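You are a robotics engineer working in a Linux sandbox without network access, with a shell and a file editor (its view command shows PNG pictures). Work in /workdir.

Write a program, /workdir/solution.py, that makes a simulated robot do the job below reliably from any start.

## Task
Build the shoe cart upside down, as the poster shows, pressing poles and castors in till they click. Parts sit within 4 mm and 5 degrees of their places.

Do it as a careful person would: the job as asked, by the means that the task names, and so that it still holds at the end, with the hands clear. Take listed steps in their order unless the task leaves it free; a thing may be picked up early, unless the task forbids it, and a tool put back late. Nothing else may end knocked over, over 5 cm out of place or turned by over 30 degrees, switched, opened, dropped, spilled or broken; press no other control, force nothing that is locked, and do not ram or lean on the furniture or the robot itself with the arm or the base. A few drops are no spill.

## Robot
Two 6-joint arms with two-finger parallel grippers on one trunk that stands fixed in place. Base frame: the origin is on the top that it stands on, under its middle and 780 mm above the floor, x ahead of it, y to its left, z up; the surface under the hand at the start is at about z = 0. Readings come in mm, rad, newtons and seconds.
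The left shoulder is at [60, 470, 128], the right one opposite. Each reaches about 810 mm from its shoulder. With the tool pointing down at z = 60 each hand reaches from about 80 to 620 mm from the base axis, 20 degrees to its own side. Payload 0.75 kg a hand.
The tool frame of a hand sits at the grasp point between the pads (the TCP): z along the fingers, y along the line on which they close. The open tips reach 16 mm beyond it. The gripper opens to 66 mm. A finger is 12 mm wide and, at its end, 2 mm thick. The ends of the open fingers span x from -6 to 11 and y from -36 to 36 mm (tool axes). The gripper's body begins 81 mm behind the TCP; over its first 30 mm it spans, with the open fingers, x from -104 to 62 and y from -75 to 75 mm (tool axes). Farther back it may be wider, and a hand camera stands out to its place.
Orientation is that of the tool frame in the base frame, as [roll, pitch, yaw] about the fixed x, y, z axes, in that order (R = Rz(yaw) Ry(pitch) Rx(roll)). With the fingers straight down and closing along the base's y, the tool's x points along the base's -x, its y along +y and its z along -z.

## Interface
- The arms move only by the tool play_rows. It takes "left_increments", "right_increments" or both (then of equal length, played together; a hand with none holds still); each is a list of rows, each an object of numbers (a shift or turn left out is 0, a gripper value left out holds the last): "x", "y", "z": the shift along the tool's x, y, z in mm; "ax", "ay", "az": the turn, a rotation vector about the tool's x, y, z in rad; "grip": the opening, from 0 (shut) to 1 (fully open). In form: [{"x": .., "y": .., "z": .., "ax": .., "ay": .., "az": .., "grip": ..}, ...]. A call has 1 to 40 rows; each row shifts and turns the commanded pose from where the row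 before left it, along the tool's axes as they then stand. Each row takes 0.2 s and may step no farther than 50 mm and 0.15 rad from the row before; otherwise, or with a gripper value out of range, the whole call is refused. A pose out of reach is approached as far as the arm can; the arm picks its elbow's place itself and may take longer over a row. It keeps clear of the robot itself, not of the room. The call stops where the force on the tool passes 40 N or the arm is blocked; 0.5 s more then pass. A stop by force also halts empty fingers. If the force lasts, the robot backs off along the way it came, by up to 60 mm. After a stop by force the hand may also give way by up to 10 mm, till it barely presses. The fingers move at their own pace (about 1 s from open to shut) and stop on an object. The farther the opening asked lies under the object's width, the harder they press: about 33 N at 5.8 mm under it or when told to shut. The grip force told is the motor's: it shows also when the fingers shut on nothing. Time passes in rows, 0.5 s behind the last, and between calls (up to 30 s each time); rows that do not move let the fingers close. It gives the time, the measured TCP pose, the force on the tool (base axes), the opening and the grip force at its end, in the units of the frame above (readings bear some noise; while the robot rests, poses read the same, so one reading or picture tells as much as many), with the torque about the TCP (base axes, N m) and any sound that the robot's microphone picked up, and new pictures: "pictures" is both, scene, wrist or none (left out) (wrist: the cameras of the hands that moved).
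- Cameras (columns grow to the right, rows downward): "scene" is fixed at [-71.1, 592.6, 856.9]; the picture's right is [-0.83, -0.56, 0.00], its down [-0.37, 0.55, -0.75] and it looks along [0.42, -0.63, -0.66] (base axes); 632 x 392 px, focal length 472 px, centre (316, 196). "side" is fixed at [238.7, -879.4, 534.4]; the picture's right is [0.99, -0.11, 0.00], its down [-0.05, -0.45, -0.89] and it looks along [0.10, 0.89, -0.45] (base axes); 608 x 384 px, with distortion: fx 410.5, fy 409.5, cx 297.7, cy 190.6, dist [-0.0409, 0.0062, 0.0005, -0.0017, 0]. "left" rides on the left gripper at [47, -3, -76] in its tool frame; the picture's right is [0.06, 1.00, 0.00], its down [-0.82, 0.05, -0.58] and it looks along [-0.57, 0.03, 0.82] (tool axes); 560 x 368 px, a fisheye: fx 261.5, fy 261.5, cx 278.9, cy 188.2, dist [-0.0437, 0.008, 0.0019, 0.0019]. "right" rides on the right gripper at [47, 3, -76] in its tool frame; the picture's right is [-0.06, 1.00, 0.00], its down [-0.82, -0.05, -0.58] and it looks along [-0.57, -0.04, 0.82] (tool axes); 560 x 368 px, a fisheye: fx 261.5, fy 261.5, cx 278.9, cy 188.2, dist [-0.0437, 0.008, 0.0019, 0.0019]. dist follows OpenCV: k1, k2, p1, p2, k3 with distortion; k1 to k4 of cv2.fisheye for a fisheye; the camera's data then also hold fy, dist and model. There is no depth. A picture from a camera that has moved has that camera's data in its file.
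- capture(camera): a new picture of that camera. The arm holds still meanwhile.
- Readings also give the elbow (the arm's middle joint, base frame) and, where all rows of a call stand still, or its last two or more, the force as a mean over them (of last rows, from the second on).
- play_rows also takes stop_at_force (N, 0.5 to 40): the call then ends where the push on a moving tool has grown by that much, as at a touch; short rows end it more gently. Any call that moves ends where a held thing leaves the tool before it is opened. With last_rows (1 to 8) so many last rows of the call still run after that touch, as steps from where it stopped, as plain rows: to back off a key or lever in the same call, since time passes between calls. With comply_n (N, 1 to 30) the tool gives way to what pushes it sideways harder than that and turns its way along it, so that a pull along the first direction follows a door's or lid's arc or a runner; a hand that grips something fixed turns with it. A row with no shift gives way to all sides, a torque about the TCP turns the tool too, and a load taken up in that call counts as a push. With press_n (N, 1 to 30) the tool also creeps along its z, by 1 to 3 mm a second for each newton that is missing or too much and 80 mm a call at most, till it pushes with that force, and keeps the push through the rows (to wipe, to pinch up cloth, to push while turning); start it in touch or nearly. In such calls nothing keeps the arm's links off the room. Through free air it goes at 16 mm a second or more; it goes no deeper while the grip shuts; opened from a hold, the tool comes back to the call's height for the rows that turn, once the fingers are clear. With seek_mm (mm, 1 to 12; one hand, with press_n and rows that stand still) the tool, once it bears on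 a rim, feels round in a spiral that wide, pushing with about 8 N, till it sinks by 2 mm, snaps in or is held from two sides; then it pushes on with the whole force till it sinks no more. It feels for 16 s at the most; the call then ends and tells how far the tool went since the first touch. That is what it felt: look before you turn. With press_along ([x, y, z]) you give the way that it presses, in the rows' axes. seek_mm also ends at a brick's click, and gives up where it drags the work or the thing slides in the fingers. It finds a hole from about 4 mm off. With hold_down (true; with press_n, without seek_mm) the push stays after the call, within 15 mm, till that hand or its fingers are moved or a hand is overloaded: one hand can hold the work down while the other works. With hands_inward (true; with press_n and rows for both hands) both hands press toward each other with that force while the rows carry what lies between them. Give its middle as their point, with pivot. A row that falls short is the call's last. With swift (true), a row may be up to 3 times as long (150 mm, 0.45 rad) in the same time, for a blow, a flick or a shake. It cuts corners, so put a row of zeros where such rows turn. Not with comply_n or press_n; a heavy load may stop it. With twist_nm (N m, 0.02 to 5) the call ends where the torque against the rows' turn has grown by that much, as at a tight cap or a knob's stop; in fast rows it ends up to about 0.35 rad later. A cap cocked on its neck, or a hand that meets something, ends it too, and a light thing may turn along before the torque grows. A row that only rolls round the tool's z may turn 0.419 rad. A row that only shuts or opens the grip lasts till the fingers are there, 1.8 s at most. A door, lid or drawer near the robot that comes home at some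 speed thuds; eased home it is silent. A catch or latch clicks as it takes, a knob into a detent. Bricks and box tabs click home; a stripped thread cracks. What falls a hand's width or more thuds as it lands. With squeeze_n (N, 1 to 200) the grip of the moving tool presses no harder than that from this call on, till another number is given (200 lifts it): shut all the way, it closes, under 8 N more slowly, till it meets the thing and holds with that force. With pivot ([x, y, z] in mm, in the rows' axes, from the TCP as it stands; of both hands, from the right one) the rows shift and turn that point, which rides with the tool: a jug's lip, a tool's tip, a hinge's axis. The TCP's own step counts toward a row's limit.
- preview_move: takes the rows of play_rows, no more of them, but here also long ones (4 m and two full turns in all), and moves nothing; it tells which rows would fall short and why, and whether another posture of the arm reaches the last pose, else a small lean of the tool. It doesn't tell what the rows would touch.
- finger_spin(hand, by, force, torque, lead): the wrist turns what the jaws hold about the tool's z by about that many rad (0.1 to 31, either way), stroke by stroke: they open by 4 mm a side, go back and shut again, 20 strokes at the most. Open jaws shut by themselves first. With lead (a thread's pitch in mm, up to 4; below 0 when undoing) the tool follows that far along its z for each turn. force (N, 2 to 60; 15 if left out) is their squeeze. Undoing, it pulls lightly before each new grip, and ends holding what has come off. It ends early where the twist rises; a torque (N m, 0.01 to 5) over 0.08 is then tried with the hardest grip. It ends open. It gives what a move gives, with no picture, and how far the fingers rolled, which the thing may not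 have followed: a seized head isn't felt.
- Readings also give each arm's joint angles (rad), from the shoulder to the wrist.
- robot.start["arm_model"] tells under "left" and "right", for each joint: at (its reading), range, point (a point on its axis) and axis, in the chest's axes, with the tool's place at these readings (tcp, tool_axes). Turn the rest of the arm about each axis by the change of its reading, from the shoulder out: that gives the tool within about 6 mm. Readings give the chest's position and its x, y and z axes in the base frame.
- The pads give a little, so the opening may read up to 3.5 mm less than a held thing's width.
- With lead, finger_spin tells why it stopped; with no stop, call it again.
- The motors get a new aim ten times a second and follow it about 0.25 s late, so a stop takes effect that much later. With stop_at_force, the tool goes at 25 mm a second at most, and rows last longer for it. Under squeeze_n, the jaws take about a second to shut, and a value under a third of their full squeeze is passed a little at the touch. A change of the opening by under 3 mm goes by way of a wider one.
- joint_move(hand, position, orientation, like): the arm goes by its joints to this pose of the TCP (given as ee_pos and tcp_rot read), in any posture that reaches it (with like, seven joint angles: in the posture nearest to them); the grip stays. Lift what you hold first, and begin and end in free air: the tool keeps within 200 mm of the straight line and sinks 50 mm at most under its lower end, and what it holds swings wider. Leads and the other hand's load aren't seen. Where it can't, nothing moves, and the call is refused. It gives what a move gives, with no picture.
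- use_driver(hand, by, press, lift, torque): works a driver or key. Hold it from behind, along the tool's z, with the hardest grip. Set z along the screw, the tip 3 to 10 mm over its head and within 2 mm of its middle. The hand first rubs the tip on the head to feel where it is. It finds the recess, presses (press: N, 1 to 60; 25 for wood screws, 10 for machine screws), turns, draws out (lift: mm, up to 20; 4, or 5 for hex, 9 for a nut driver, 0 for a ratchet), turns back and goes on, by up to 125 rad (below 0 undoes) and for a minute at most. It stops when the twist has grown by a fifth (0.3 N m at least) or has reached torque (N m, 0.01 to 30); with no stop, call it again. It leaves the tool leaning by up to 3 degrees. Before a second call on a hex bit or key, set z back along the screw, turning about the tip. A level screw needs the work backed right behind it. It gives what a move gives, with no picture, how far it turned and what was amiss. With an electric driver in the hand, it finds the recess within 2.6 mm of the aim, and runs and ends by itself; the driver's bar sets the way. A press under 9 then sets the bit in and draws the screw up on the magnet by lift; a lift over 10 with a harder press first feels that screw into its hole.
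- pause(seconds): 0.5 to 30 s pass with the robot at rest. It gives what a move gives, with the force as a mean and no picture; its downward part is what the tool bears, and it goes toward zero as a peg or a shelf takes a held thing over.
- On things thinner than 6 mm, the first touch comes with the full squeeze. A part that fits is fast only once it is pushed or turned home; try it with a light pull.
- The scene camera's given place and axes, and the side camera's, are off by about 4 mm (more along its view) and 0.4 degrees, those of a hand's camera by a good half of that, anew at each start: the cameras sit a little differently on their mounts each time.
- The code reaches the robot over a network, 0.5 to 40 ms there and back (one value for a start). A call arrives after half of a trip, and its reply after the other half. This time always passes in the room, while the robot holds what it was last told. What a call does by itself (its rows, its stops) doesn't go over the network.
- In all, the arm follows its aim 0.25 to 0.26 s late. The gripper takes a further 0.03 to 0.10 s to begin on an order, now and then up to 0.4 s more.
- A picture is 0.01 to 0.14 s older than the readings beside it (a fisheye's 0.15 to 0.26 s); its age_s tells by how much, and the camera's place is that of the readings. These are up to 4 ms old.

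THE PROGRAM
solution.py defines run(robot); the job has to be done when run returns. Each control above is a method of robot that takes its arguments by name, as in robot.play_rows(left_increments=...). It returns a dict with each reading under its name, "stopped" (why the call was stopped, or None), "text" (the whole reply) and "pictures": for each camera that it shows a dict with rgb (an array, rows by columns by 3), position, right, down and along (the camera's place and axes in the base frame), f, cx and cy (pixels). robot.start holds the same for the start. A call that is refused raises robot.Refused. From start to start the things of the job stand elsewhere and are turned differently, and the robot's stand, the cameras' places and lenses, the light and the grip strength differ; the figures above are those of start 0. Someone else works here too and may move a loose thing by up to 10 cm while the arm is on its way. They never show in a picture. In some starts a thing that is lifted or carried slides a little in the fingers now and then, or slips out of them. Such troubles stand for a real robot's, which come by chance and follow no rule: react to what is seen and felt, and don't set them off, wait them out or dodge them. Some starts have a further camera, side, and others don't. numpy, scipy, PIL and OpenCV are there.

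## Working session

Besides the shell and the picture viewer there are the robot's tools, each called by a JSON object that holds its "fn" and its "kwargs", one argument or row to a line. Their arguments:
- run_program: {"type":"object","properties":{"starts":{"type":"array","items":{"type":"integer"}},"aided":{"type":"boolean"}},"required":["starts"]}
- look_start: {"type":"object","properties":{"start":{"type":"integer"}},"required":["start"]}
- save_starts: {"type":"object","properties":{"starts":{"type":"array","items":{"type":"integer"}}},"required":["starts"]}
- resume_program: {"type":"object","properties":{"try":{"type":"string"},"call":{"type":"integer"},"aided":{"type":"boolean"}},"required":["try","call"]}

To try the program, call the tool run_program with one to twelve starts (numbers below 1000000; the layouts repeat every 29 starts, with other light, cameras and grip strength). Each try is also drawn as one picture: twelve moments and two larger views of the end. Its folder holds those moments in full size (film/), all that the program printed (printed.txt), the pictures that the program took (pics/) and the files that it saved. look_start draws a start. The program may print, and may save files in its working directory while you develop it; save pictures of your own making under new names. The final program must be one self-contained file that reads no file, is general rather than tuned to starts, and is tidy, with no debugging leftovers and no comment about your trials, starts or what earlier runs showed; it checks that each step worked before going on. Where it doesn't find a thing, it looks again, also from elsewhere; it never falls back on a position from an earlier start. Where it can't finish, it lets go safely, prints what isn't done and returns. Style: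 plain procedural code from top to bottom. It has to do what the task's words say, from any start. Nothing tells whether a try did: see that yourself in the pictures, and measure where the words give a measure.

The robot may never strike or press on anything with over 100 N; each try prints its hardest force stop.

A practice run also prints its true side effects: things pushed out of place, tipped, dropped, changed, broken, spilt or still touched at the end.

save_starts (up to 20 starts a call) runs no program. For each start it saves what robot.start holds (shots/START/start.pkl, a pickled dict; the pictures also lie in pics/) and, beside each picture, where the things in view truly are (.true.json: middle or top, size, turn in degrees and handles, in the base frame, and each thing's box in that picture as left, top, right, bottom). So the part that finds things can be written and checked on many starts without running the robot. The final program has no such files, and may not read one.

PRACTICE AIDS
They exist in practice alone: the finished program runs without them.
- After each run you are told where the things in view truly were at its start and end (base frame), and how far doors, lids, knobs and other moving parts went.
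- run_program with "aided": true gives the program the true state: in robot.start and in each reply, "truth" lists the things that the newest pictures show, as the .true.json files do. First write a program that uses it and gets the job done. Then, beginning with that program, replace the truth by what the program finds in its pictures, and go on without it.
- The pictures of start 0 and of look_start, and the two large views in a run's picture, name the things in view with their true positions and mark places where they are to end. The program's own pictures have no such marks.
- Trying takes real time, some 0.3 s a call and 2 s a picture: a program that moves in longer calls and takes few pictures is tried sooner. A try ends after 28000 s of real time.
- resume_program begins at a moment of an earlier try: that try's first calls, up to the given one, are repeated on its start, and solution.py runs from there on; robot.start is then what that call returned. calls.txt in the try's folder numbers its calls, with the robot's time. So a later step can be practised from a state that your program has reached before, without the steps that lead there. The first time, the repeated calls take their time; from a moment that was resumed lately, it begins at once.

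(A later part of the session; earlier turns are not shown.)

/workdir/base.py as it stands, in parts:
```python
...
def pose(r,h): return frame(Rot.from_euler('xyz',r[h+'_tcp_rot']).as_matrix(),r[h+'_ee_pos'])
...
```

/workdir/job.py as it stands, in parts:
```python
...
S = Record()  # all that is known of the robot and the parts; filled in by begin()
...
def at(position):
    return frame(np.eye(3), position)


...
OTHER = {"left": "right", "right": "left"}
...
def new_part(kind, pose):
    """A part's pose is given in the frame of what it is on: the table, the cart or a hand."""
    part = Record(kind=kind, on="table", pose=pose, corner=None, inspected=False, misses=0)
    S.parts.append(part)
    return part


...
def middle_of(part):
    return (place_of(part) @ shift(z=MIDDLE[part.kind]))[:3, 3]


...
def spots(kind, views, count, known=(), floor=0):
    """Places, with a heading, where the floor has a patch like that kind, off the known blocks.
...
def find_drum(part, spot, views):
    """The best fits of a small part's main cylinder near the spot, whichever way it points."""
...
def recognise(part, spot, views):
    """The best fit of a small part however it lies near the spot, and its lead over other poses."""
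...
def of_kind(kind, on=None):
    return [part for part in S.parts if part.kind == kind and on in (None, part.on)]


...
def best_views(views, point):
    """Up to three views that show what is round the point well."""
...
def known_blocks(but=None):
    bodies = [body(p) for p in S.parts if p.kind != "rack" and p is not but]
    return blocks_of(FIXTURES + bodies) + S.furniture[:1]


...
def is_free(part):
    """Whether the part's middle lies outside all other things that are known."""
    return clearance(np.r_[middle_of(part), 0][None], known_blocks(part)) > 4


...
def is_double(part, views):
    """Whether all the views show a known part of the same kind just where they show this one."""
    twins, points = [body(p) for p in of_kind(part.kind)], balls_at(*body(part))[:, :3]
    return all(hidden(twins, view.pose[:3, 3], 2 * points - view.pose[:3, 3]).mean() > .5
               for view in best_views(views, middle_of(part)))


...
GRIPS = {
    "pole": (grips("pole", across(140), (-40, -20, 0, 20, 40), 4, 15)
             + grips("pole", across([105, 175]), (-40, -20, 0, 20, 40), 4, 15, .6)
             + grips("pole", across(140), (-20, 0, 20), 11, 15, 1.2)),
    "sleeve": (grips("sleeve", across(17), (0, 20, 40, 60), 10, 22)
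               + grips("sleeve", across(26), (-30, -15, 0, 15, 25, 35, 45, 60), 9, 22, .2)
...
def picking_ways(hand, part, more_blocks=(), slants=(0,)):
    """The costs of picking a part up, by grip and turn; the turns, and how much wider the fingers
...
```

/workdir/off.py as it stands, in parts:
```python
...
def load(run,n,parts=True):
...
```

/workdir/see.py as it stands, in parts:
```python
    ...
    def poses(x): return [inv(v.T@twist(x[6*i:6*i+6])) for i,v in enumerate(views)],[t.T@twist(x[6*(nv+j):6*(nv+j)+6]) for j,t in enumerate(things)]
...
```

```bash
cd /workdir && cat src/80_grips.py; grep -n -E "survey|inspect|pick sleeve|parts|look_for" runs/037_start69/out.txt | cut -c1-420 | head -30
```

```text
# ---------------------------------------------------------------- ways to hold a part

def grips(kind, centres, angles, depth, width, cost=0, firm=True):
    """Tool poses in a part's frame. A centre's y is the line of closing, its z the way of approach.

    The centre lies depth beyond the TCP. Only a firm grip serves to fit the part.
    """
    poses = [C @ ry(angle * DEG) @ rz(flip) @ shift(x=-3, z=-depth)
             for C, angle, flip in product(np.reshape(centres, (-1, 4, 4)), angles, (0, np.pi))]
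    return [Record(pose=T, width=width, cost=cost, firm=firm) for T in poses
            if clearance(balls_at(SHAPES[kind], inv(T)), PALM.blocks) > 10]


def across(heights):
    return shift(z=heights) @ ry(90 * DEG)


def stem_grips(angles, depth, cost):
    """Grips on a castor's stem. It is short, so the hand's camera should see it from the side."""
    some = grips("castor", rz(steps(0, 330, 30) * DEG) @ across(2.5), angles, depth, STEM, cost, False)
    for grip in some:
        grip.cost += 3 * (grip.pose[2, :3] @ (-.37, 0, .93)) ** 2
    return some


# Across its round, a castor can roll between the pads; from its face, it may roll right out of them.
ROUND = AXLE @ rz(np.array([-120, -105, -135, -90]) * DEG)
STEM = 7  # the width of a castor's stem
GRIPS = {
    "pole": (grips("pole", across(140), (-40, -20, 0, 20, 40), 4, 15)
             + grips("pole", across([105, 175]), (-40, -20, 0, 20, 40), 4, 15, .6)
             + grips("pole", across(140), (-20, 0, 20), 11, 15, 1.2)),
    "sleeve": (grips("sleeve", across(17), (0, 20, 40, 60), 10, 22)
               + grips("sleeve", across(26), (-30, -15, 0, 15, 25, 35, 45, 60), 9, 22, .2)
               + grips("sleeve", across(26), (75, 90), 6, 22, .2)
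               + grips("sleeve", shift(z=17) @ rx(90 * DEG), (0,), 9, 34, 2, False)),
    "castor": (grips("castor", shift(3, 0, 46), steps(40, 200, 20), 3, 35)
               + grips("castor", shift(11.7, 0, 46), steps(-150, 30, 20), 5, 35, 1.5, False)
               + grips("castor", shift(11.7, 0, 46), steps(0, 340, 20), 15, 35, 2, False)
               + grips("castor", shift(11.7, 0, 46), steps(80, 220, 20), 23, 35, 3.5, False)
               + grips("castor", ROUND[:2], steps(-120, -60, 15), 5, 43, .6, False)
               + grips("castor", ROUND, steps(60, 120, 15), 5, 43, .6, False)
               + grips("castor", ROUND[:2], (-140, -40, 40, 140), 5, 43, 2.5, False)
               + grips("castor", ROUND[2:], (40, 140), 5, 43, 2.5, False)
               + grips("castor", ROUND, (-160, -20, 0, 20, 160, 180), 2, 43, 6, False)
               + stem_grips((-13, -25), 8, .8) + stem_grips([-50], 10, 1.1) + stem_grips((-15, -30), 14, 3))}
SPINS, END_OVER_END = rz(steps(0, 345, 15) * DEG), shift(z=34) @ rx(np.pi)
# The turns that leave a part as it was, and those that it may be fitted with.
ALIKE = {"pole": SPINS, "sleeve": np.vstack([SPINS, SPINS @ END_OVER_END]), "castor": SPINS[:1]}
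FITTING = {**ALIKE, "castor": SPINS}
# How each may be set down on the table, the steadiest way first.
RESTING = {"pole": [ry(90 * DEG)], "sleeve": [np.eye(4), ry(90 * DEG)],
           "castor": [ry(52 * DEG), rx(90 * DEG), rx(-90 * DEG)]}
# How high in the cart each part's lower end sits, and how far it slides to get there.
SEAT = {"pole": 8, "blue shelf": 268, "sleeve": 302, "castor": 321}
ENTRY = {"pole": 26, "blue shelf": 48, "sleeve": 14, "castor": 15}
HOPELESS = 40  # a cost above that of any way that is possible
SPARE = 16  # by how much the fingers open wider than the part


def column(records, name):
    return np.array([vars(record)[name] for record in records])


def present_grip(part):
    return Record(pose=inv(part.pose), width=part.grip.width, cost=0, firm=part.grip.firm)


def seat_of(kind, corner):
    return S.white.pose @ shift(*SOCKETS[corner], SEAT[kind])


def tightness(room):
    """The cost of having so little room. The models are roomy, so a slight overlap is a last resort."""
    return np.where(room > -5, 2.5 * np.clip(1 - room / 8, 0, None) ** 2 + 3 * np.clip(-1 - room, 0, None), np.inf)


def way_costs(hand, kind, some_grips, stations, blocks, wider=0):
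    """By grip and turn, the cost of passing through tool poses given by station, grip and turn."""
    q, possible = posture(hand, np.array(stations))
    possible = possible.all(0) & (sweep(q, q[0]).max(0) < 300)
    costs, widths = np.full(possible.shape, np.inf), column(some_grips, "width")[:, None] + wider
    holds = inv(column(some_grips, "pose"))
    for width in np.unique(widths[possible.any(1)]):
        i, j = np.nonzero(possible & (widths == width))
        if len(i):
            wide, narrow = (arm_clearance(hand, q[:, i, j], min(width + spare, 66), blocks).min(0)
                            for spare in (SPARE, SPARE / 2))
            own = tightness(forearm_clearance(hand, q[:, i, j], kind, holds[i]).min(0) - 10)
            costs[i, j] = strain(q[:, i, j]).max(0) + np.minimum(tightness(wide), tightness(narrow) + 1) + own
    return costs + column(some_grips, "cost")[:, None]


def picking_ways(hand, part, more_blocks=(), slants=(0,)):
    """The costs of picking a part up, by grip and turn; the turns, and how much wider the fingers
    must open for each. Where no grip fits, they come at a slant and turn the part as they shut."""
    middle, slants = at(middle_of(part)), np.repeat(slants, len(ALIKE[part.kind])) * DEG
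    alike = np.resize(ALIKE[part.kind], (len(slants), 4, 4))
    turns, wider = inv(part.pose) @ middle @ rz(slants) @ inv(middle) @ part.pose @ alike, (40 * abs(slants)).round()
    T = part.pose @ turns @ column(GRIPS[part.kind], "pose")[:, None]
    costs = way_costs(hand, part.kind, GRIPS[part.kind], [T, backed(T, 25), backed(T, 60), raised(T, 45)],
                      [*obstacles(but=part), *more_blocks], wider)
    if costs.min() > 5 and part.kind == "castor" and not slants.any():
        return picking_ways(hand, part, more_blocks, (0, -13, 13, -26, 26))
    return Record(costs=costs + .5 * (1 + T[..., 2, 2]) + wider / 4, turns=turns, wider=wider)


def fitting_costs(hand, kind, some_grips, corner):
    """Grips are the better the more plainly the hand's own camera sees the part meet its seat."""
    seat, holds = seat_of(kind, corner), column(some_grips, "pose")
    T = seat @ FITTING[kind] @ holds[:, None]
    costs = way_costs(hand, kind, some_grips, [T, backed(T, 45), raised(T, ENTRY[kind] + 30)], obstacles())
    cameras, widths = holds @ S.mount[hand], column(some_grips, "width")
    dip = np.arcsin(unit(cameras[:, :3, 3])[:, 2]) / DEG
    mouth, seen = apply(inv(cameras), grid((-6, 6), (-6, 6), (0, -10, -22))), 0 * dip
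    for width in np.unique(widths):
        seen[widths == width] = share_in_view(hand, width, mouth[widths == width])
    usable = column(some_grips, "firm") & (seen > .6)
    return costs + np.where(usable, 6 * (1 - seen) + ((dip - 38) / 40) ** 2, np.inf)[:, None]


def taking_costs(kind, held):
    """By grip and turn, how tightly the other hand's fingers pass those that hold the part."""
    T = inv(held.pose) @ ALIKE[kind] @ column(GRIPS[kind], "pose")[:, None]
    costs, widths = np.full(T.shape[:2], np.inf), column(GRIPS[kind], "width")
    for width in np.unique(widths):
        some = (T[..., 2, 2] < .05) & (widths == width)[:, None]
        if some.any():
            room = np.min([clearance(balls_at(finger_shape(width + mine), backed(T[some], back)),
                                     finger_shape(held.width + its).blocks, 14)
                           for mine, back, its in ((0, 0, 0), (0, 0, SPARE), (SPARE, 0, 0), (SPARE, 15, 0))], 0)
            costs[some] = np.where(room > 4.5, ((14 - room) / 6) ** 2 + 1.5 * (1 + T[some][:, 2, 2]) ** 2, np.inf)
    return costs + column(GRIPS[kind], "cost")[:, None] + 2.5


@lru_cache(None)
def taking_table(kind):
    return np.array([taking_costs(kind, held).min(1) for held in GRIPS[kind]])


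def finishing_costs(kind, corner):
    """By hand and grip, the cost of getting a held part fitted, with up to three hand-overs."""
    costs = {hand: fitting_costs(hand, kind, GRIPS[kind], corner).min(1) for hand in OTHER}
    for _ in range(3):
        costs = {hand: np.minimum(costs[hand], (taking_table(kind) + costs[OTHER[hand]]).min(1))
                 for hand in OTHER}
    return costs


def cheapest_pick(part, ways, onward):
    """The best way to pick a part up and go on with it: its cost, hand and grip, and the hand's aim."""
    hand = min(OTHER, key=lambda hand: (ways[hand].costs + onward[hand][:, None]).min())
    costs = ways[hand].costs + onward[hand][:, None]
    i, j = np.unravel_index(costs.argmin(), costs.shape)
    grip = GRIPS[part.kind][i]
    aim = Record(pose=ways[hand].turns[j] @ grip.pose, width=grip.width + ways[hand].wider[j])
    return min(costs.min(), HOPELESS), hand, grip, aim


def best_pick(parts, onwards):
    """The part, hand, grip and aim for the first corner that leave good parts for the other corners.
    For each corner, onwards gives the costs of going on with each grip."""
    table = []
    for part in parts:
        ways = {hand: picking_ways(hand, part) for hand in OTHER}
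        for way in ways.values():
            way.costs += max(part.misses, S.failed_picks - 1) * (1 + 2 * S.random.random(way.costs.shape))
        table.append([cheapest_pick(part, ways, onward) for onward in onwards])
    orders = [order for order in permutations(range(len(parts))) if order and table[order[0]][0][0] < HOPELESS]
    if not orders:
        raise Trouble("no part is found that can be picked up")
    first = min(orders, key=lambda order: sum(table[k][n][0] for n, k in enumerate(order)))[0]
    return parts[first], *table[first][0][1:]


41:[44 112s] > survey ['pole', 'castor', 'sleeve']
42:[63 160s]  > inspect sleeve [628.6 316.2  25.1]
43:[69 191s]  < inspect v24 None
44:[69 191s]  > inspect sleeve [646.3 341.3  13.5]
45:[78 217s]  < inspect v27 None
46:[95 293s]  > inspect sleeve [ 529.1 -314.7   14.3]
47:[101 310s]  < inspect v34 None
49:[117 355s] < survey v39 ['white shelf@[387.  13.  17.]', 'blue shelf@[386. 275.  17.]', 'pole@[ 391. -270.   28.]', 'pole@[ 391. -395.   19.]', 'pole@[ 393. -310.   30.]', 'castor@[ 264. -172.   56.]', 'castor@[ 518. -167.   53.]', 'castor@[ 350. -171.   55.]', 'castor@[ 423. -116.   19.]', 'sleeve@[ 191. -156.   14.]', 'sleeve@[ 580. -211.   23.]', 'pole@[ 391. -351.   24.]', 'rack@[ 397. -328.   28.]', 'sleeve@[
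50:[117 355s] > survey ['sleeve']
51:[168 483s] < survey v55 ['white shelf@[387.  13.  17.]', 'blue shelf@[386. 275.  17.]', 'pole@[ 391. -270.   28.]', 'pole@[ 391. -395.   19.]', 'pole@[ 393. -310.   30.]', 'castor@[ 264. -172.   56.]', 'castor@[ 518. -167.   53.]', 'castor@[ 350. -171.   55.]', 'castor@[ 423. -116.   19.]', 'sleeve@[ 191. -156.   14.]', 'sleeve@[ 580. -211.   23.]', 'pole@[ 391. -351.   24.]', 'rack@[ 397. -328.   28.]', 'sleeve@[
54:[168 483s] > inspect castor [ 275.8 -171.6   61.8]
55:[174 499s] < inspect v57 [ 262.2 -171.6   16.1] 0.87 0.16
56:[174 499s] > inspect castor [ 529.4 -166.6   59.7]
57:[180 518s] < inspect v59 [ 515.  -164.3   13.4] 0.84 0.11
58:[180 518s] > inspect castor [ 361.8 -170.6   60.7]
59:[186 531s] < inspect v61 [ 347.9 -170.5   15.6] 0.85 0.14
60:[186 531s] > inspect castor [ 412.3 -123.4   20.9]
61:[192 547s] < inspect v63 [ 453.2 -131.7   24.2] 0.71 0.08
199:[460 1333s]  > pick sleeve@[ 191. -156.   14.] tilt 90 left w22 [-9.  0. 20.] z[ 0.9  0.  -0.3] cost 0.0 wider 0.0
223:[504 1459s]  > pick sleeve@[ 189. -244.   13.] tilt 90 right w22 [-10.   0.  17.] z[1. 0. 0.] cost 0.0 wider 0.0
236:[517 1493s]  > pick sleeve@[ 191. -245.   15.] tilt 90 right w22 [-9.  0. 24.] z[1.  0.  0.3] cost 0.2 wider 0.0
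247:[528 1519s]  > pick sleeve@[ 190. -245.   19.] tilt 85 right w22 [-10.   0.  17.] z[1. 0. 0.] cost 0.0 wider 0.0
257:[538 1537s]  > pick sleeve@[ 186. -243.   15.] tilt 91 right w22 [-9.  0. 20.] z[ 0.9  0.  -0.3] cost 0.0 wider 0.0
268:[549 1558s]  > pick sleeve@[ 185. -242.   18.] tilt 93 right w22 [-9.  0. 20.] z[ 0.9  0.  -0.3] cost 0.0 wider 0.0
290:[588 1655s]  > pick sleeve@[ 580. -211.   23.] tilt 0 right w22 [-8.  0. 23.] z[ 0.8  0.  -0.6] cost 0.0 wider 0.0
312:[626 1749s]  > survey ['sleeve'] None
314:[650 1812s]  < survey v153 ['white shelf@[388.  14.  17.]', 'blue shelf@[388.  13. 285.]', 'pole@[556. -85. 162.]', 'pole@[552. 118. 162.]', 'pole@[220. 112. 162.]', 'castor@[ 264. -171.   56.]', 'castor@[ 517. -165.   53.]', 'castor@[ 349. -171.   56.]', 'castor@[ 418. -114.   18.]', 'sleeve@[552. 117. 319.]', 'sleeve@[220. 111. 319.]', 'pole@[224. -91. 162.]', 'rack@[ 397. -328.   28.]', 'sleeve@[556. -85. 319.
315:[650 1812s]  > pick sleeve@[ 188. -211.   13.] tilt 89 right w22 [-10.   0.  17.] z[1. 0. 0.] cost 0.0 wider 0.0
```

```bash
cd /workdir && grep -n "^def " src/70_find.py && sed -n '/^def spots/,/^def /p;/^def recognise/,/^def /p;/^def coverage/,/^def /p;/^def fits_round/,/^def /p;/^def loose/,/^def /p' src/70_find.py src/60_vision.py; cat t102.py | head -30; ls runs/037_start69/*.pkl
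```

```text
11:def open_area(view):
20:def tints_at(view, points):
25:def colour_at(view, colour, points):
30:def guess_white(view):
37:def learn_white(views):
43:def note_room(views, abreast, doubt):
54:def colour_plan(colour, views, height):
67:def spots(kind, views, count, known=(), floor=0):
97:def held_still(view):
101:def find_shelf(shelf, views):
118:def find_cart(base, views):
130:def with_pose(view, pose):
134:def lone(part, form, pose, spread=(6, .2)):
139:def find_drum(part, spot, views):
164:def coverage(views, part, pose):
182:def judged(views, item, spans=(5, 4, 3, 2, 2)):
191:def loose(part, pose, slack=6, turn=.15):
198:def fits_round(part, drum, views):
206:def recognise(part, spot, views):
218:def find_pole(pole, spot, views):
def spots(kind, views, count, known=(), floor=0):
    """Places, with a heading, where the floor has a patch like that kind, off the known blocks.
    The floor is the table, or else the fitted blue shelf at the height given."""
    heights, length, width, margin = FOOTPRINT[kind]
    heights = floor + np.array(heights)
    cells, count_out = grid(TABLE_X, TABLE_Y, [24]), int((np.hypot(length, width) + margin) / CELL)
    side = CELL * steps(-count_out, count_out, 1)
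    plans = [colour_plan(SHAPES[kind].colour, views, height) for height in heights]
    if kind == "white shelf":  # the blue one may lie on a part of it
        plans = [plans[0] + .5 * colour_plan(BLUE, views, heights[0])]
    response, best = np.zeros(len(cells)), np.zeros((len(cells), 2))
    for yaw in steps(-90, 88, 2) * DEG if length > width else [0]:
        x, y, _ = np.abs(apply(rz(-yaw), grid(side, side, [0]))).T.reshape(3, len(side), -1)
        out = np.maximum(x - length, y - width) if length > width else np.hypot(x, y) - width
        inside, around = out <= 0, (out > margin / 3) & (out < margin)
        kernel = inside / inside.sum() - around / around.sum()
        for height, plan in zip(heights, plans):
            here = cv2.filter2D(plan, -1, kernel, borderType=cv2.BORDER_CONSTANT).ravel()
            best[here > response], response = (height, yaw), np.maximum(here, response)
    cells[:, 2], result = best[:, 0], []
    response[clearance(np.c_[cells, 0 * response][:, None], known) < 5] = 0
    if floor and kind in DRUMS:
        response[(np.abs(apply(inv(S.white.pose), cells)[:, :2]) > (170, 105)).any(1)] = 0
    while len(result) < count and response.max() > .12:
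        result.append(at(cells[response.argmax()]) @ rz(best[response.argmax(), 1]))
        x, y, _ = np.abs(apply(inv(result[-1]), cells)).T
        response[(x < length + margin) & (y < width + margin)] = 0
    return result


def held_still(view):
def coverage(views, part, pose):
    """How much of its colour a part at the pose covers, less what it covers of others, per view
    in cm^2. Where other parts of its kind are known to be, nothing counts."""
    form, total = SHAPES[part.kind], 0
    for view in views:
        local = inv(view.pose) @ pose
        if ("cover", form.colour) not in view.fields:
            cover = np.clip(5 * likeness(view, form.colour) - 1, -1, 1) * open_area(view)
            twins = [inv(view.pose) @ place_of(p) for p in of_kind(part.kind) if p is not part]
            for T in [T for T in twins if T[2, 3] > 70]:
                cover[silhouette(view.lens, form.solids, T, 3)] = 0
            view.fields["cover", form.colour] = cover
        inside = silhouette(view.lens, form.solids[:3], local, 0)
        pixel = norm(apply(local, [form.solids[0].middle])) / view.lens["f"]
        total += view.fields["cover", form.colour][inside].sum() * pixel ** 2
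    return total / 100 / len(views)


def judged(views, item, spans=(5, 4, 3, 2, 2)):
def loose(part, pose, slack=6, turn=.15):
    """A part that may lie off the pose every way."""
    spread = {"pole": (slack, slack, 2 * slack, turn / 3, turn / 3, 1e-4),
              "sleeve": (slack, slack, slack, turn, turn, 1e-4)}.get(part.kind, np.repeat([slack, turn], 3))
    return thing([part], pose @ shift(z=MIDDLE[part.kind]), spread, pose)


def fits_round(part, drum, views):
def fits_round(part, drum, views):
    """Fits of a small part in the likeliest ways in which it can be turned with its drum at that pose."""
    turns = grid((0, 180), steps(0, 345, 15)) * DEG if part.kind == "castor" else np.zeros((1, 2))
    poses = drum @ rx(turns[:, 0]) @ rz(turns[:, 1]) @ inv(DRUMS[part.kind][1])
    suits = np.array([coverage(views, part, T) - 9 * (T[2, 3] < -10) for T in poses])
    return [judged(views, loose(part, T)) for T in poses[(-suits).argsort()[:8]]]


def recognise(part, spot, views):
def recognise(part, spot, views):
    """The best fit of a small part however it lies near the spot, and its lead over other poses."""
    fits = [f for drum in find_drum(part, spot, views)[:2] for f in fits_round(part, drum.poses[0], drum.views)]
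    outline = np.array([f.tally[..., 1].sum() + 1 for f in fits])
    ranks = np.array([(f.merit - .4) * length / outline.mean() + coverage(f.views, part, f.places[0]) / 20
                      for f, length in zip(fits, outline)])
    best = fits[ranks.argmax()]
    unlike = [norm(untwist(inv(best.places[0]) @ f.places[0])[3:]) > 25 * DEG for f in fits]
    best.lead = ranks.max() - ranks[unlike].max(initial=0) if part.kind == "castor" else 1
    return best


def find_pole(pole, spot, views):
from off import *
import sys
ims=[]
for a in sys.argv[1:]:
    if 'start' in a: run=a;continue
    v=load(run,int(a));ps=[p for p in S.parts if p.was in OTHER]
    pt=middle_of(ps[0]) if ps else pt
    im=draw(v,[[body(p)] for p in ps],scale=2) if ps else picture(v,2)
    ims.append(label(crop(im,v,pt-[0,0,15],2,130,size=400),a+v.camera))
save(ims,cols=4)
runs/037_start69/state_271.pkl
runs/037_start69/state_312.pkl
runs/037_start69/state_351.pkl
runs/037_start69/state_394.pkl
runs/037_start69/state_504.pkl
runs/037_start69/state_588.pkl
runs/037_start69/state_626.pkl
runs/037_start69/state_685.pkl
runs/037_start69/state_740.pkl
runs/037_start69/state_819.pkl
runs/037_start69/state_872.pkl
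runs/037_start69/state_906.pkl
```

```bash
cd /workdir && sed -n 134,163p src/70_find.py; sed -n 182,190p src/70_find.py; sed -n 1,10p src/70_find.py; sed -n '/^def load/,/^def /p' off.py; cat > t110.py <<'E'
from off import *
import job, time
run='037_start69'
views=[load(run,n) for n in range(40,46)]
print([(v.camera,v.pose[:3,3].round()) for v in views])
print([middle_of(p).round() for p in of_kind('sleeve')])
kind='sleeve'
part=Record(kind=kind,on='table',pose=np.eye(4))
for spot in spots(kind, views, 7 - len(of_kind(kind)), known_blocks() + S.furniture, 0):
    near=best_views(views,spot[:3,3])
    if near:
        f=recognise(part,spot[:3,3],near); part.pose=f.places[0]
        print(spot[:3,3],len(near),round(f.merit,2),middle_of(part).round(),is_free(part),is_double(part,views))
        print('   drums',[(d.poses[0][:3,3].round(),round(d.scores[0],2)) for d in find_drum(part,spot[:3,3],near)])
E
timeout 100 python t110.py
```

```text
def lone(part, form, pose, spread=(6, .2)):
    """A shape at a pose that stands for the part in a fit."""
    return Record(parts=[part], pose=pose, spread=np.repeat(spread, 3), bodies=[(form, np.eye(4))])


def find_drum(part, spot, views):
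    """The best fits of a small part's main cylinder near the spot, whichever way it points."""
    drum, guesses = DRUMS[part.kind][0], []
    shifts = grid(steps(-16, 16, 2), steps(-16, 16, 2), (-12, 0, 12))
    tilts = (0, 1), (90, 10), (18, 6), (36, 12), (54, 16), (72, 18)
    for tilt, count in tilts[:2] if (part.kind, part.on) == ("sleeve", "table") else tilts:
        for yaw in np.arange(count) * (180 if tilt == 90 else 360) / count:
            item = lone(part, drum, at(spot) @ rz(yaw * DEG) @ ry(tilt * DEG))
            merit, offsets = 0, []
            for view in views:
                moves = shifts @ view.pose[:3, :3].T
                suits = agreement([view], item, at(moves), 1.8, 60) - (norm(moves, axis=1) / 90) ** 2
                merit, offsets = merit + suits.max(), offsets + [moves[suits.argmax()]]
            guesses.append((merit, item.pose, np.array(offsets)))
    fits = []
    for _, pose, offsets in sorted(guesses, key=lambda g: -g[0])[:4]:
        rays = [unit(spot + offset - view.pose[:3, 3]) for offset, view in zip(offsets, views)]
        across = np.array([np.eye(3) - .85 * np.outer(ray, ray) for ray in rays])
        common = np.linalg.solve(across.sum(0), np.einsum("nij,nj->i", across, offsets))
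        shifted = [with_pose(view, at(a @ (common - offset)) @ view.pose)
                   for view, a, offset in zip(views, across, offsets)]
        fits.append(judged(shifted, lone(part, drum, at(common) @ pose), (5, 4, 3)))
    return sorted(fits, key=lambda f: -f.merit)


def judged(views, item, spans=(5, 4, 3, 2, 2)):
    """A fit of one thing, with the adjusted views and a merit that counts edges and colour."""
    found = fit(views, [item], spans)
    found.views = [with_pose(view, T) for view, T in zip(views, found.cameras)]
    suits = agreement(found.views, with_pose(item, found.poses[0]), np.eye(4)[None])[0]
    found.merit = (found.scores[0] + suits) / 2
    return found


# ---------------------------------------------------------------- finding things by colour

# How each kind looks from above as it lies: heights, half length, half width, free margin.
FOOTPRINT = {"white shelf": ((24,), 180, 115, 15), "blue shelf": ((24,), 180, 115, 15),
             "pole": ((10, 28), 130, 7, 12), "sleeve": ((14, 25, 36), 11, 11, 14),
             "castor": ((26, 44, 62), 18, 18, 18)}
CELL = 3
TABLE_X, TABLE_Y = steps(21, 750, CELL), steps(-621, 621, CELL)


def load(run,n,parts=True):
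    d=pickle.load(open(glob.glob(f'/workdir/runs/{run}/views/%03d.pkl'%n)[0],'rb'))
    S.q=d['q'];S.errors=d['errors'];S.mount=d['mount'];S.white_tint=d.get('white',{'left':np.array([5.18,-.01,.03]),'right':np.array([5.13,-.03,.03])});S.clutter_height=45;S.reply={h+'_finger_gap':d['gaps'][h] for h in OTHER}
    S.held={h:None for h in OTHER};S.random=getattr(S,'random',None) or np.random.default_rng(0);S.margin=18
    if parts:
        S.parts=[]
        for k,on,T in d['parts']: new_part(k,T).was=on
        if S.parts: S.white,S.blue=S.parts[:2]
    S.lenses={**pickle.load(open('/workdir/shots/0/start.pkl','rb'))['pictures'],d['camera']:d['lens']} if not hasattr(S,'lenses') else {**S.lenses,d['camera']:d['lens']}
    v=make_view(d['camera'],d['lens']);v.truth=d['truth'];v.n=n;return v
def room(wall=740,y=5): S.furniture,S.clutter=([moved(shift(wall,y),b) for b in bl] for bl in (FURNITURE,SIDE_CLUTTER))
[('right', array([ 114., -249.,  216.])), ('right', array([ 306., -218.,  214.])), ('right', array([ 595., -215.,  208.])), ('right', array([ 597., -338.,  238.])), ('right', array([ 495., -439.,  211.])), ('right', array([ 198., -467.,  240.]))]
[array([ 191., -156.,   14.]), array([ 580., -211.,   23.]), array([ 189., -244.,   13.])]
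[ 183. -165.   36.] 2 0.84 [ 192. -159.   19.] False True
   drums [(array([ 192., -160.,   20.]), np.float64(0.67)), (array([ 193., -160.,   20.]), np.float64(0.47)), (array([ 189., -159.,   19.]), np.float64(0.59)), (array([ 193., -162.,   18.]), np.float64(0.27))]
[ 192. -264.   36.] 2 0.64 [ 193. -248.   19.] False True
   drums [(array([ 193., -248.,   19.]), np.float64(0.63)), (array([ 191., -258.,   32.]), np.float64(0.48)), (array([ 192., -246.,   23.]), np.float64(0.38)), (array([ 192., -248.,   29.]), np.float64(0.34))]
[ 30. 612.  14.] 1 0.23 [ 36. 608.  29.] True False
   drums [(array([ 36., 608.,  28.]), np.float64(0.21)), (array([ 35., 616.,  33.]), np.float64(0.13)), (array([ 28., 612.,  29.]), np.float64(0.14)), (array([ 33., 608.,  12.]), np.float64(0.12))]
[ 579. -195.   14.] 3 0.78 [ 585. -211.   18.] False True
   drums [(array([ 585., -211.,   18.]), np.float64(0.73)), (array([ 579., -206.,   30.]), np.float64(0.43)), (array([ 580., -208.,   23.]), np.float64(0.35)), (array([ 591., -212.,   21.]), np.float64(0.23))]
```

```bash
cd /workdir && sed -n 11,29p src/70_find.py; sed -n 54,66p src/70_find.py; cat > t111.py <<'E'
from off import *
import job, time
run='037_start69'
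views=[load(run,n) for n in range(40,46)]
kind='sleeve'
part=Record(kind=kind,on='table',pose=np.eye(4))
for spot in spots(kind, views, 9, known_blocks() + S.furniture, 0):
    near=best_views(views,spot[:3,3])
    if near:
        f=recognise(part,spot[:3,3],near); part.pose=f.places[0]
        print(spot[:3,3],len(near),round(f.merit,2),middle_of(part).round(),is_free(part),is_double(part,views))
v=load(run,123)
for p in S.parts: p.on=p.was if p.was in('table',) else 'table'
s=[p for p in of_kind('sleeve') if middle_of(p)[0]<250 and middle_of(p)[2]<50][0]
t=new_part('sleeve',at(np.array([-2,23.5,0]))@s.pose)
for p in (s,t):
  for hand in OTHER:
    w=picking_ways(hand,p)
    c=w.costs.min(1); o=c.argsort()[:4]
    print(middle_of(p).round(),hand,[(round(c[i],1),GRIPS['sleeve'][i].width) for i in o])
E
timeout 100 python t111.py
```

```text
def open_area(view):
    """The picture's parts that show neither its rim nor an arm nor what stands up from the cart."""
    if "open" not in view.fields:
        screens = view.arms + [body(p) for p in S.parts if p.on == "cart" and p is not S.blue]
        masks = [silhouette(view.lens, form.solids, inv(view.pose) @ T, 2) for form, T in screens]
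        view.fields["open"] = view.usable * ~np.any(masks, 0)
    return view.fields["open"]


def tints_at(view, points):
    pixels = project(view.lens, apply(inv(view.pose), points))
    return sample(view.tints, pixels)[sample(open_area(view), pixels) > .9]


def colour_at(view, colour, points):
    pixels = project(view.lens, apply(inv(view.pose), points))
    return sample(likeness(view, colour) * open_area(view), pixels)


def colour_plan(colour, views, height):
    """How much the level at that height has the colour, seen from above."""
    points = grid(TABLE_X, TABLE_Y, [height]).reshape(len(TABLE_X), len(TABLE_Y), 3)
    total, weights = 3e-10, 1e-9
    for view in views:
        pixels = project(view.lens, apply(inv(view.pose), points))
        rays = points - view.pose[:3, 3]
        sharpness = view.lens["f"] * rays[..., 2].clip(None, 0) / (rays ** 2).sum(2)
        weight = sample(open_area(view), pixels) * sharpness ** 4
        total, weights = total + weight * sample(likeness(view, colour), pixels), weights + weight
    return np.float32(total / weights)


[ 183. -165.   36.] 2 0.84 [ 192. -159.   19.] False True
[ 192. -264.   36.] 2 0.64 [ 193. -248.   19.] False True
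[ 30. 612.  14.] 1 0.23 [ 36. 608.  29.] True False
[ 579. -195.   14.] 3 0.78 [ 585. -211.   18.] False True
[30. 54. 25.] 2 0.35 [17. 42. 26.] False False
[ 186. -228.   25.] 2 0.78 [ 188. -220.   15.] True False
[105. 612.  25.] 1 0.3 [ 99. 619.  42.] True False
[ 30. 345.  25.] 3 0.33 [ 25. 350.  26.] True False
[ 528. -342.   14.] 3 0.43 [ 517. -350.   20.] False False
[ 189. -244.   13.] left [(np.float64(inf), 22), (np.float64(inf), 22), (np.float64(inf), 22), (np.float64(inf), 22)]
[ 189. -244.   13.] right [(np.float64(3.0), 34), (np.float64(3.0), 34), (np.float64(18.4), 22), (np.float64(inf), 22)]
[ 187. -221.   13.] left [(np.float64(19.0), 22), (np.float64(inf), 22), (np.float64(inf), 22), (np.float64(inf), 22)]
[ 187. -221.   13.] right [(np.float64(2.5), 34), (np.float64(2.5), 34), (np.float64(18.0), 22), (np.float64(inf), 22)]
```

```bash
cd /workdir && grep -E -A14 "pick sleeve.* w34" runs/*/out.txt | cut -c1-170 | head -60; echo ----; sed -n '/CHECKPOINT/,$p' runs/037_start63/out.txt | grep -v "step push" | sed -n '/^\[6[0-9][0-9] /,$p' | cut -c1-170 | head -150
```

```text
runs/027_start3/out.txt:[488 1775s]  > pick sleeve@[ 132. -171.   11.] right w34 [ 0.  9. 17.] z[ 0. -1.  0.]
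runs/027_start3/out.txt-[494 1797s]   locate v101 0.74 0.73 [-2.5 -4.  57.  -1.  -0.2  0.2]
runs/027_start3/out.txt-[497 1801s]   locate v102 0.72 0.71 [-0.4  1.5 39.1  4.1 -0.1  1.5]
runs/027_start3/out.txt-[498 1804s]   arrived [-0.6 -0.7 -2.   0.1 -0.2 -0.5]
runs/027_start3/out.txt-[499 1806s]   < grasp right 33.7 | true [124.0, -169.0, 11.0] y105 t90 mine [ 127.6 -168.8   14.5]
runs/027_start3/out.txt-[502 1815s]   < look_in_hand v103 0.69 [-3.3  1.3 -0.2 -0.2  4.6  1. ] gap 33.7
runs/027_start3/out.txt-[502 1815s]  < pick gap 33.7
runs/027_start3/out.txt-[502 1815s]  > hand_over sleeve right 3.5
runs/027_start3/out.txt-[506 1839s]   < look_in_hand v104 0.71 [-3.   1.7 -0.6 -0.2  5.8  0.6] gap 33.3
runs/027_start3/out.txt-[509 1854s]   locate v105 0.46 0.48 [ 3.6 -1.8 55.8 -0.9 -3.9  3.1]
runs/027_start3/out.txt-[512 1861s]   locate v106 0.44 0.5 [ 3.2  0.9 40.4 -0.1  1.5 -0.2]
runs/027_start3/out.txt-[513 1865s]   arrived [ 1.4  1.2 -0.7  0.  -0.   0.2]
runs/027_start3/out.txt-[514 1869s]   < grasp left 21.7 | true [169.0, 12.0, 421.0] y-119 t38 mine [178.7  11.6 422.7]
runs/027_start3/out.txt-[519 1881s]   < look_in_hand v107 0.57 [ 1.3 -0.1  0.4  0.2 -0.5 -0.3] gap 21.7
runs/027_start3/out.txt-[519 1881s]  > insert sleeve left 0 w22 [ 2. -7. 18.] z[-0.3  1.  -0. ]
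--
runs/034_start29/out.txt:[315 983s]  > pick sleeve@[ 594. -324.   10.] tilt 88 right w34 [ 0.  9. 17.] z[ 0. -1.  0.] cost 2.0 wider 0.0
runs/034_start29/out.txt-[316 990s]   RESIDUAL left 8.74
runs/034_start29/out.txt-[321 999s]   locate v76 0.68 0.68 [-3.2  0.1 59.5 -3.  -0.  -0.6]
runs/034_start29/out.txt-[326 1008s]   locate v77 0.66 0.66 [ 4.6  0.4 39.5  1.8 -0.1  0.9]
runs/034_start29/out.txt-[329 1012s]   locate v78 0.68 0.66 [ 2.8 -0.2 33.1 -3.2 -0.  -0.1]
runs/034_start29/out.txt-[330 1014s]   arrived [-2.1  0.1 -4.5  0.1 -0.2 -0.1]
runs/034_start29/out.txt-[331 1014s]   closed in [-1.  -0.4 -0.4  0.1 -0.1 -0. ]
runs/034_start29/out.txt-[332 1016s]    shut right 33.5
runs/034_start29/out.txt-[332 1016s]   < grasp right 33.5 | true [597.0, -322.0, 11.0] y113 t90 mine [ 597.7 -328.4   13.3]
runs/034_start29/out.txt-[335 1022s]   < look_in_hand v79 0.57 [ 5.8  0.9 -1.4 -0.5  9.3  1. ] gap 33.5
runs/034_start29/out.txt-[335 1022s]  < pick gap 33.5
runs/034_start29/out.txt-[335 1022s]  > hand_over sleeve right 3.38
runs/034_start29/out.txt-[336 1024s]   RESIDUAL left 7.16
runs/034_start29/out.txt-[340 1040s]   < look_in_hand v80 0.64 [ 5.4  1.  -0.3 -0.6  9.3  1. ] gap 33.1
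runs/034_start29/out.txt-[343 1052s]   locate v81 0.62 0.63 [-0.4 -0.4 59.9 -0.2 -2.5  1.6]
--
runs/036_start45/out.txt:[324 1532s]  > pick sleeve@[ 201. -116.   19.] tilt 93 right w34 [ 0.  9. 17.] z[ 0. -1.  0.] cost 2.0 wider 0.0
runs/036_start45/out.txt-[330 1553s]   locate v77 0.71 0.71 [-5.4 -9.2 63.3  2.4 -0.1  2.6]
runs/036_start45/out.txt-[334 1560s]   locate v78 0.69 0.69 [-5.1 -2.2 40.3  0.2 -0.1 -1.2]
runs/036_start45/out.txt-[337 1566s]   locate v79 0.67 0.66 [-0.4  0.  33.1  0.5 -0.1  0.2]
runs/036_start45/out.txt-[338 1568s]   arrived [-0.2 -0.8 -0.4 -0.3 -0.1 -0.2]
runs/036_start45/out.txt-[338 1568s]   closed in [-0.2 -0.8 -0.4 -0.3 -0.1 -0.2]
runs/036_start45/out.txt-[339 1570s]    shut right 33.4
runs/036_start45/out.txt-[339 1570s]   < grasp right 33.4
runs/036_start45/out.txt-[342 1577s]   < look_in_hand v80 0.71 [-0.7 -0.3  2.8 -0.8  3.7 -0.1] gap 33.4
runs/036_start45/out.txt-[342 1577s]  < pick gap 33.4
runs/036_start45/out.txt-[342 1577s]  > hand_over sleeve right 3.11
runs/036_start45/out.txt-[345 1597s]   RESIDUAL right 10.41
runs/036_start45/out.txt-[347 1600s]   < look_in_hand v81 0.62 [-0.8 -0.3  1.8 -0.7  3.7 -0.2] gap 33.4
runs/036_start45/out.txt-[350 1615s]   locate v82 0.55 0.55 [ 7.   2.3 64.1 -0.3 -7.7  1.8]
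runs/036_start45/out.txt-[353 1624s]   locate v83 0.64 0.66 [-2.3 -4.2 34.5  0.2  6.9 -0.6]
----
[602 1719s]   < sight v135 off [ 4.5 -6.  27.2] tilt [1.4 0.7] local [-2.1  9.3  1.9] doubt 1.57 sc [0.34, 0.29]
[604 1725s]   < poise off [-0.8 -0.   7.8] tilt [-0.2 -0.1]
[607 1729s]   < sight v137 off [-1.9 -2.2 10.9] tilt [-0.1  0.8] local [-0.8 11.5 -1.6] doubt 0.46 sc [0.41, 0.38]
[609 1734s]   < poise off [0.2 0.2 7.3] tilt [-0.1  0.2]
[613 1741s]   < press height -0.9 [-0.8 -0.4] F [-0.8 -2.2 -4. ] 10.5/3 7.2/3 -0.9/2 -0.9/-4
[615 1743s]   rss 312
[617 1746s]   < is_seen v138 True 0.76
[617 1746s]  < insert white [381.5  69.2  -0. ] -0.32
[617 1746s] CHECKPOINT state_617.pkl
[617 1746s] < fit_next None
[617 1746s] > fit_next castor [0, 1, 2, 3]
[617 1752s]  > pick castor@[438. -74.  48.] tilt 15 right w43 [12.  0. 51.] z[ 0. -0. -1.] cost 0.6 wider 0.0
[618 1760s]   TAKE_UP left [-1.8  1.8 -0.3  1.2  0.3 -1.8] [-0.13, -0.56, 1.75, 0.0, 1.76, -0.03]
[624 1771s]   locate v139 0.6 0.6 [ 5.1  2.5 58.2  0.7 -1.1  1.9]
[629 1781s]   locate v140 0.56 0.56 [-1.  -0.4 41.9  0.1  0.4 -0.9]
[630 1783s]   arrived [ 0.9  2.5 -1.7 -0.1  0.1 -0.1]
[630 1783s]   closed in [ 0.9  2.5 -1.7 -0.1  0.1 -0.1]
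[631 1785s]    shut right 43.2
[631 1785s]   < grasp right 43.2
[634 1792s]   < look_in_hand v141 0.53 [ 0.7  0.6 -0.5 -1.4  1.5 -0.2] gap 43.1
[634 1792s]  < pick gap 43.1
[634 1792s]  > hand_over castor right 4.56
[638 1804s]   < look_in_hand v142 0.61 [ 0.8  0.7 -0.7 -1.6  1.4 -0.3] gap 43.1
[639 1810s]   RESIDUAL left 7.53
[641 1813s]   locate v143 0.57 0.56 [ 2.2  1.9 67.2 -0.  -4.   0.8]
[644 1819s]   locate v144 0.6 0.59 [ 1.1  0.6 41.2  2.7  1.   1.3]
[645 1822s]   arrived [ 1.4  0.5 -0.4  0.   0.1 -0. ]
[645 1822s]   closed in [ 1.4  0.5 -0.4  0.   0.1 -0. ]
[646 1823s]    shut left 34.7
[646 1823s]   < grasp left 34.7
[651 1831s]   < look_in_hand v145 0.64 [ 5.3  0.2 -2.7  0.6  0.2  0.7] gap 34.7
[651 1831s]  > insert castor left 0 w35 [-5. -0. 48.] z[0.9 0.  0.5]
[652 1839s]   RESIDUAL right 7.49
[659 1860s]   < sight v147 off [ 0.4  2.9 29.6] tilt [ 0.2 -0.3] local [-0.6 -2.8 -0.8] doubt 0.03 sc [0.68, 0.6]
[661 1869s]   < poise off [0.8 0.3 8.1] tilt [-0.1 -0. ]
[664 1873s]   < sight v149 off [-0.1 -2.4  6.9] tilt [-0.1 -0.5] local [ 0.  -0.8 -0.3] doubt 0.11 sc [0.6, 0.59]
[667 1884s]   < poise off [-0.4 -0.6  9.1] tilt [-0.1  0.1]
[672 1895s]    HEARD ['heard: snap']
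[672 1895s]   < press height -0.93 [-0. -1.] F [ 1.9 -1.8 10.3] 13.8/2 9.8/1 1.5/3 1.0/3 -0.9/10
[674 1898s]   rss 312
[674 1898s]  < insert white [381.5  68.9  -0. ] -0.38
[674 1898s] CHECKPOINT state_674.pkl
[674 1898s] < fit_next None
[674 1898s] > fit_next castor [1, 2, 3]
[674 1900s]  > pick castor@[580. -91.  29.] tilt 51 right w35 [ 4.  0. 68.] z[ 0.3  0.  -0.9] cost 3.5 wider 18.0
[675 1907s]   RESIDUAL left 7.96
[680 1919s]   locate v150 0.58 0.58 [ 1.3 -0.3 54.4 -1.4 -0.6  0.1]
[684 1925s]   locate v151 0.58 0.58 [-2.  -0.5 40.6 -0.1 -1.4  0.7]
[685 1927s]   arrived [-1.7  0.3  1.1  0.3 -0.  -0.2]
[685 1927s]   closed in [-1.7  0.3  1.1  0.3 -0.  -0.2]
[686 1929s]    shut right 35.7
[686 1929s]   < grasp right 35.7
[689 1935s]   < look_in_hand v152 0.51 [-2.4 -1.  -4.3 -4.9 -0.   6.1] gap 35.6
[689 1935s]  < pick gap 35.6
[689 1935s]  > hand_over castor right 6.01
[694 1947s]   < look_in_hand v153 0.41 [-2.1 -1.5 -5.3 -4.7 -2.   6.5] gap 35.5
[697 1958s]  ! hand_over the left hand does not see the castor
[697 1958s] ! fit_next the left hand does not see the castor
trying again: the left hand does not see the castor
[698 1961s] > fit_next castor [1, 2, 3]
[700 1967s]  < look_in_hand v155 0.42 [-1.1 -1.8 -5.  -5.3 -2.7  7.2] gap 35.5
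[700 1967s]  > hand_over castor right 6.39
[706 1987s]   < look_in_hand v156 0.35 [-1.3 -1.2 -5.9 -4.5 -2.5  4.5] gap 35.1
[709 1998s]  ! hand_over the left hand does not see the castor
[709 1998s] ! fit_next the left hand does not see the castor
trying again: the left hand does not see the castor
[710 2000s] > fit_next castor [1, 2, 3]
[712 2008s]  < look_in_hand v158 0.48 [-0.3 -1.8 -5.6 -6.3 -3.4  5.1] gap 35.3
[712 2008s]  > hand_over castor right 6.37
[719 2028s]    > put_down castor
[723 2042s]    < put_down [ 129.  -146.9   20. ] [0.6 0.8 0.3]
[723 2042s]   ! look_in_hand the castor was not turned as it had seemed
[723 2042s]  ! hand_over the castor was not turned as it had seemed
[723 2042s] ! fit_next the castor was not turned as it had seemed
trying again: the castor was not turned as it had seemed
[724 2043s] > fit_next castor [1, 2, 3]
[724 2045s]  > survey ['castor'] [ 129.  -146.9   20. ]
[724 2045s]   RESIDUAL left 7.43
[727 2052s]   > inspect castor [ 153.1 -161.6   19.3]
[733 2067s]   < inspect v162 [ 148.1 -116.1   16. ] 0.72 0.15
[733 2067s]  < survey v162 ['white shelf@[382.  69.  17.]', 'blue shelf@[382.  69. 285.]', 'pole@[548. 169. 162.]', 'pole@[547. -33. 162.]', 'pole@[216. 171. 162.]', 'pol
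[733 2067s]  > pick castor@[ 140. -155.   15.] tilt 91 left w7 [0. 8. 1.] z[-0.  -1.   0.2] cost 0.87 wider 0.0
[739 2085s]   locate v163 0.6 0.6 [11.6 -0.9 66.3 -1.4 -0.4 -4.2]
[744 2095s]   locate v164 0.66 0.66 [-3.  -6.5 38.6  1.2 -3.1 -2.4]
[747 2100s]   locate v165 0.63 0.62 [-0.2  0.2 30.3  1.2 -0.9  0. ]
[748 2102s]   arrived [ 1.3 -3.3 -1.8  0.2  0.1 -0. ]
[749 2103s]   closed in [ 2.9 -1.3 -0.8  0.3  0.5 -0. ]
[750 2104s]    shut left 6.5
[750 2104s]   < grasp left 6.5
[753 2110s]   < look_in_hand v166 0.56 [ 3.1  0.4 -0.9  1.1 -0.4 -0.3] gap 6.5
[753 2110s]  < pick gap 6.5
[753 2111s]  > hand_over castor left 4.27
[753 2111s]   RESIDUAL right 7.73
[758 2132s]   < look_in_hand v167 0.57 [ 3.2  0.6 -1.1  0.6 -0.4 -0.9] gap 6.5
[761 2144s]   locate v168 0.67 0.67 [  0.6 -14.3  64.5  -1.3   3.   -3.5]
[764 2150s]   locate v169 0.68 0.68 [ 1.6 -2.7 35.1  2.  -5.9 -0.6]
[765 2152s]   arrived [-1.8 -1.3 -0.5  0.2  0.1 -0.2]
[765 2152s]   closed in [-1.8 -1.3 -0.5  0.2  0.1 -0.2]
[766 2154s]    shut right 34.7
[766 2154s]   < grasp right 34.7
[771 2164s]   < look_in_hand v170 0.66 [ 2.9  0.3 -5.   1.2 -5.8  0.6] gap 34.7
[771 2164s]  > insert castor right 1 w35 [-4. -0. 50.] z[ 1.   0.  -0.3]
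[774 2182s]   TAKE_UP right [ 0.5 -0.8  4.  -0.1  0.   1.3] [0.8, 0.37, 0.93, -0.5, 0.61, -2.63]
[776 2184s]   RESIDUAL right 9.23
[781 2198s]   < sight v172 off [  5.9 -13.6  19.2] tilt [1.1 1. ] local [-4.5 12.8  3. ] doubt 0.19 sc [0.45, 0.31]
[783 2205s]   < poise off [ 0.7 -0.3  7.8] tilt [-0.3  0. ]
[786 2210s]   < sight v174 off [-5.1  5.  10.3] tilt [ 0.8 -0.2] local [-0.7  8.6  0.8] doubt 0.56 sc [0.48, 0.56]
[789 2221s]   < poise off [-0.6  0.1  8.6] tilt [0.  0.2]
[792 2226s]   < sight v176 off [-1.4  0.4  8.9] tilt [ 0.2 -0.1] local [-0.3  8.6  1.4] doubt 0.62 sc [0.47, 0.54]
[793 2233s]   < poise off [-0.2 -0.2  7.4] tilt [0.  0.1]
[797 2244s]    HEARD ['heard: snap']
[797 2244s]   < press height -1.19 [-2.1  0.5] F [6.2 4.7 5. ] 10.1/2 1.0/2 1.2/4 -1.2/5
[798 2247s]   HEARD ['heard: pop']
[798 2247s]   opened; lunge [ 0.8 -0.8  1. ]
[799 2251s]   shut right 34.6
[801 2259s]    HEARD ['heard: snap']
[801 2259s]   < press height -0.54 [-4.2  1.6] F [2.7 2.8 3.7] 0.4/3 -0.5/4
[802 2262s]   HEARD ['heard: pop']
[802 2262s]   opened; lunge [ 0.4 -0.4  0.5]
[803 2264s]   shut right 34.7
[806 2277s]    HEARD ['heard: snap']
[807 2279s]   < press height -2.3 [-4.8  2.5] F [3.6 4.6 7. ] -0.2/-0 -0.8/1 -2.3/10 -2.5/7
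[808 2281s]   HEARD ['heard: pop']
[808 2281s]   opened; lunge [0. 0. 0.]
[809 2285s]   HEARD ['heard: snap']
[809 2285s]   shut right 34.6
[815 2308s]   < press height -2.3 [-5.3  2.7] F [1.8 1.7 2.4] -1.5/2 -3.8/-0 -3.2/4 -2.9/4 -2.3/12 -2.3/2
[815 2308s]   NOCLICK 1
[816 2309s]   opened; lunge [-0.2  0.2 -0.2]
[817 2310s]   rss 312
[817 2310s]  < insert white [381.5  71.5  -0. ] 0.15
[817 2310s] CHECKPOINT state_817.pkl
[817 2310s] < fit_next None
[817 2310s] > fit_next castor [2, 3]
[817 2312s]  > pick castor@[340. -95.  53.] tilt 1 right w43 [14.  0. 51.] z[-0.5 -0.  -0.9] cost 0.6 wider 0.0
[823 2332s]   locate v177 0.62 0.62 [-2.4  1.7 61.1  6.8 -1.2  0. ]
[826 2336s]   locate v178 0.63 0.63 [ 2.7 -0.5 41.5  0.5 -0.1  1. ]
[827 2338s]   arrived [ 2.1 -0.4 -0.8 -0.2  0.3 -0.4]
[827 2338s]   closed in [ 2.1 -0.4 -0.8 -0.2  0.3 -0.4]
[828 2340s]    shut right 40.8
[828 2340s]   < grasp right 40.8
[831 2347s]   < look_in_hand v179 0.59 [ 2.5  1.9 -1.6  0.1  0.5 -0.2] gap 40.8
[831 2347s]  < pick gap 40.8
[831 2347s]  > hand_over castor right 3.8
[831 2347s]   RESIDUAL left 7.77
[835 2361s]   < look_in_hand v180 0.6 [ 2.4  1.7  3.6 -0.9  1.5  0.3] gap 39.2
[836 2369s]   TAKE_UP left [ 1.  -0.8  3.8 -0.7 -0.8  1.6] [1.11, 0.05, 0.96, -0.31, 1.24, 2.66]
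[840 2374s]   locate v181 0.67 0.66 [13.9  3.3 77.2  1.   3.8  0.2]
[844 2383s]   locate v182 0.69 0.67 [-1.1  1.5 42.  -0.2 -0.3  0.1]
[845 2387s]   arrived [-2.2 -0.4 -0.4  0.2  0.1 -0.2]
```

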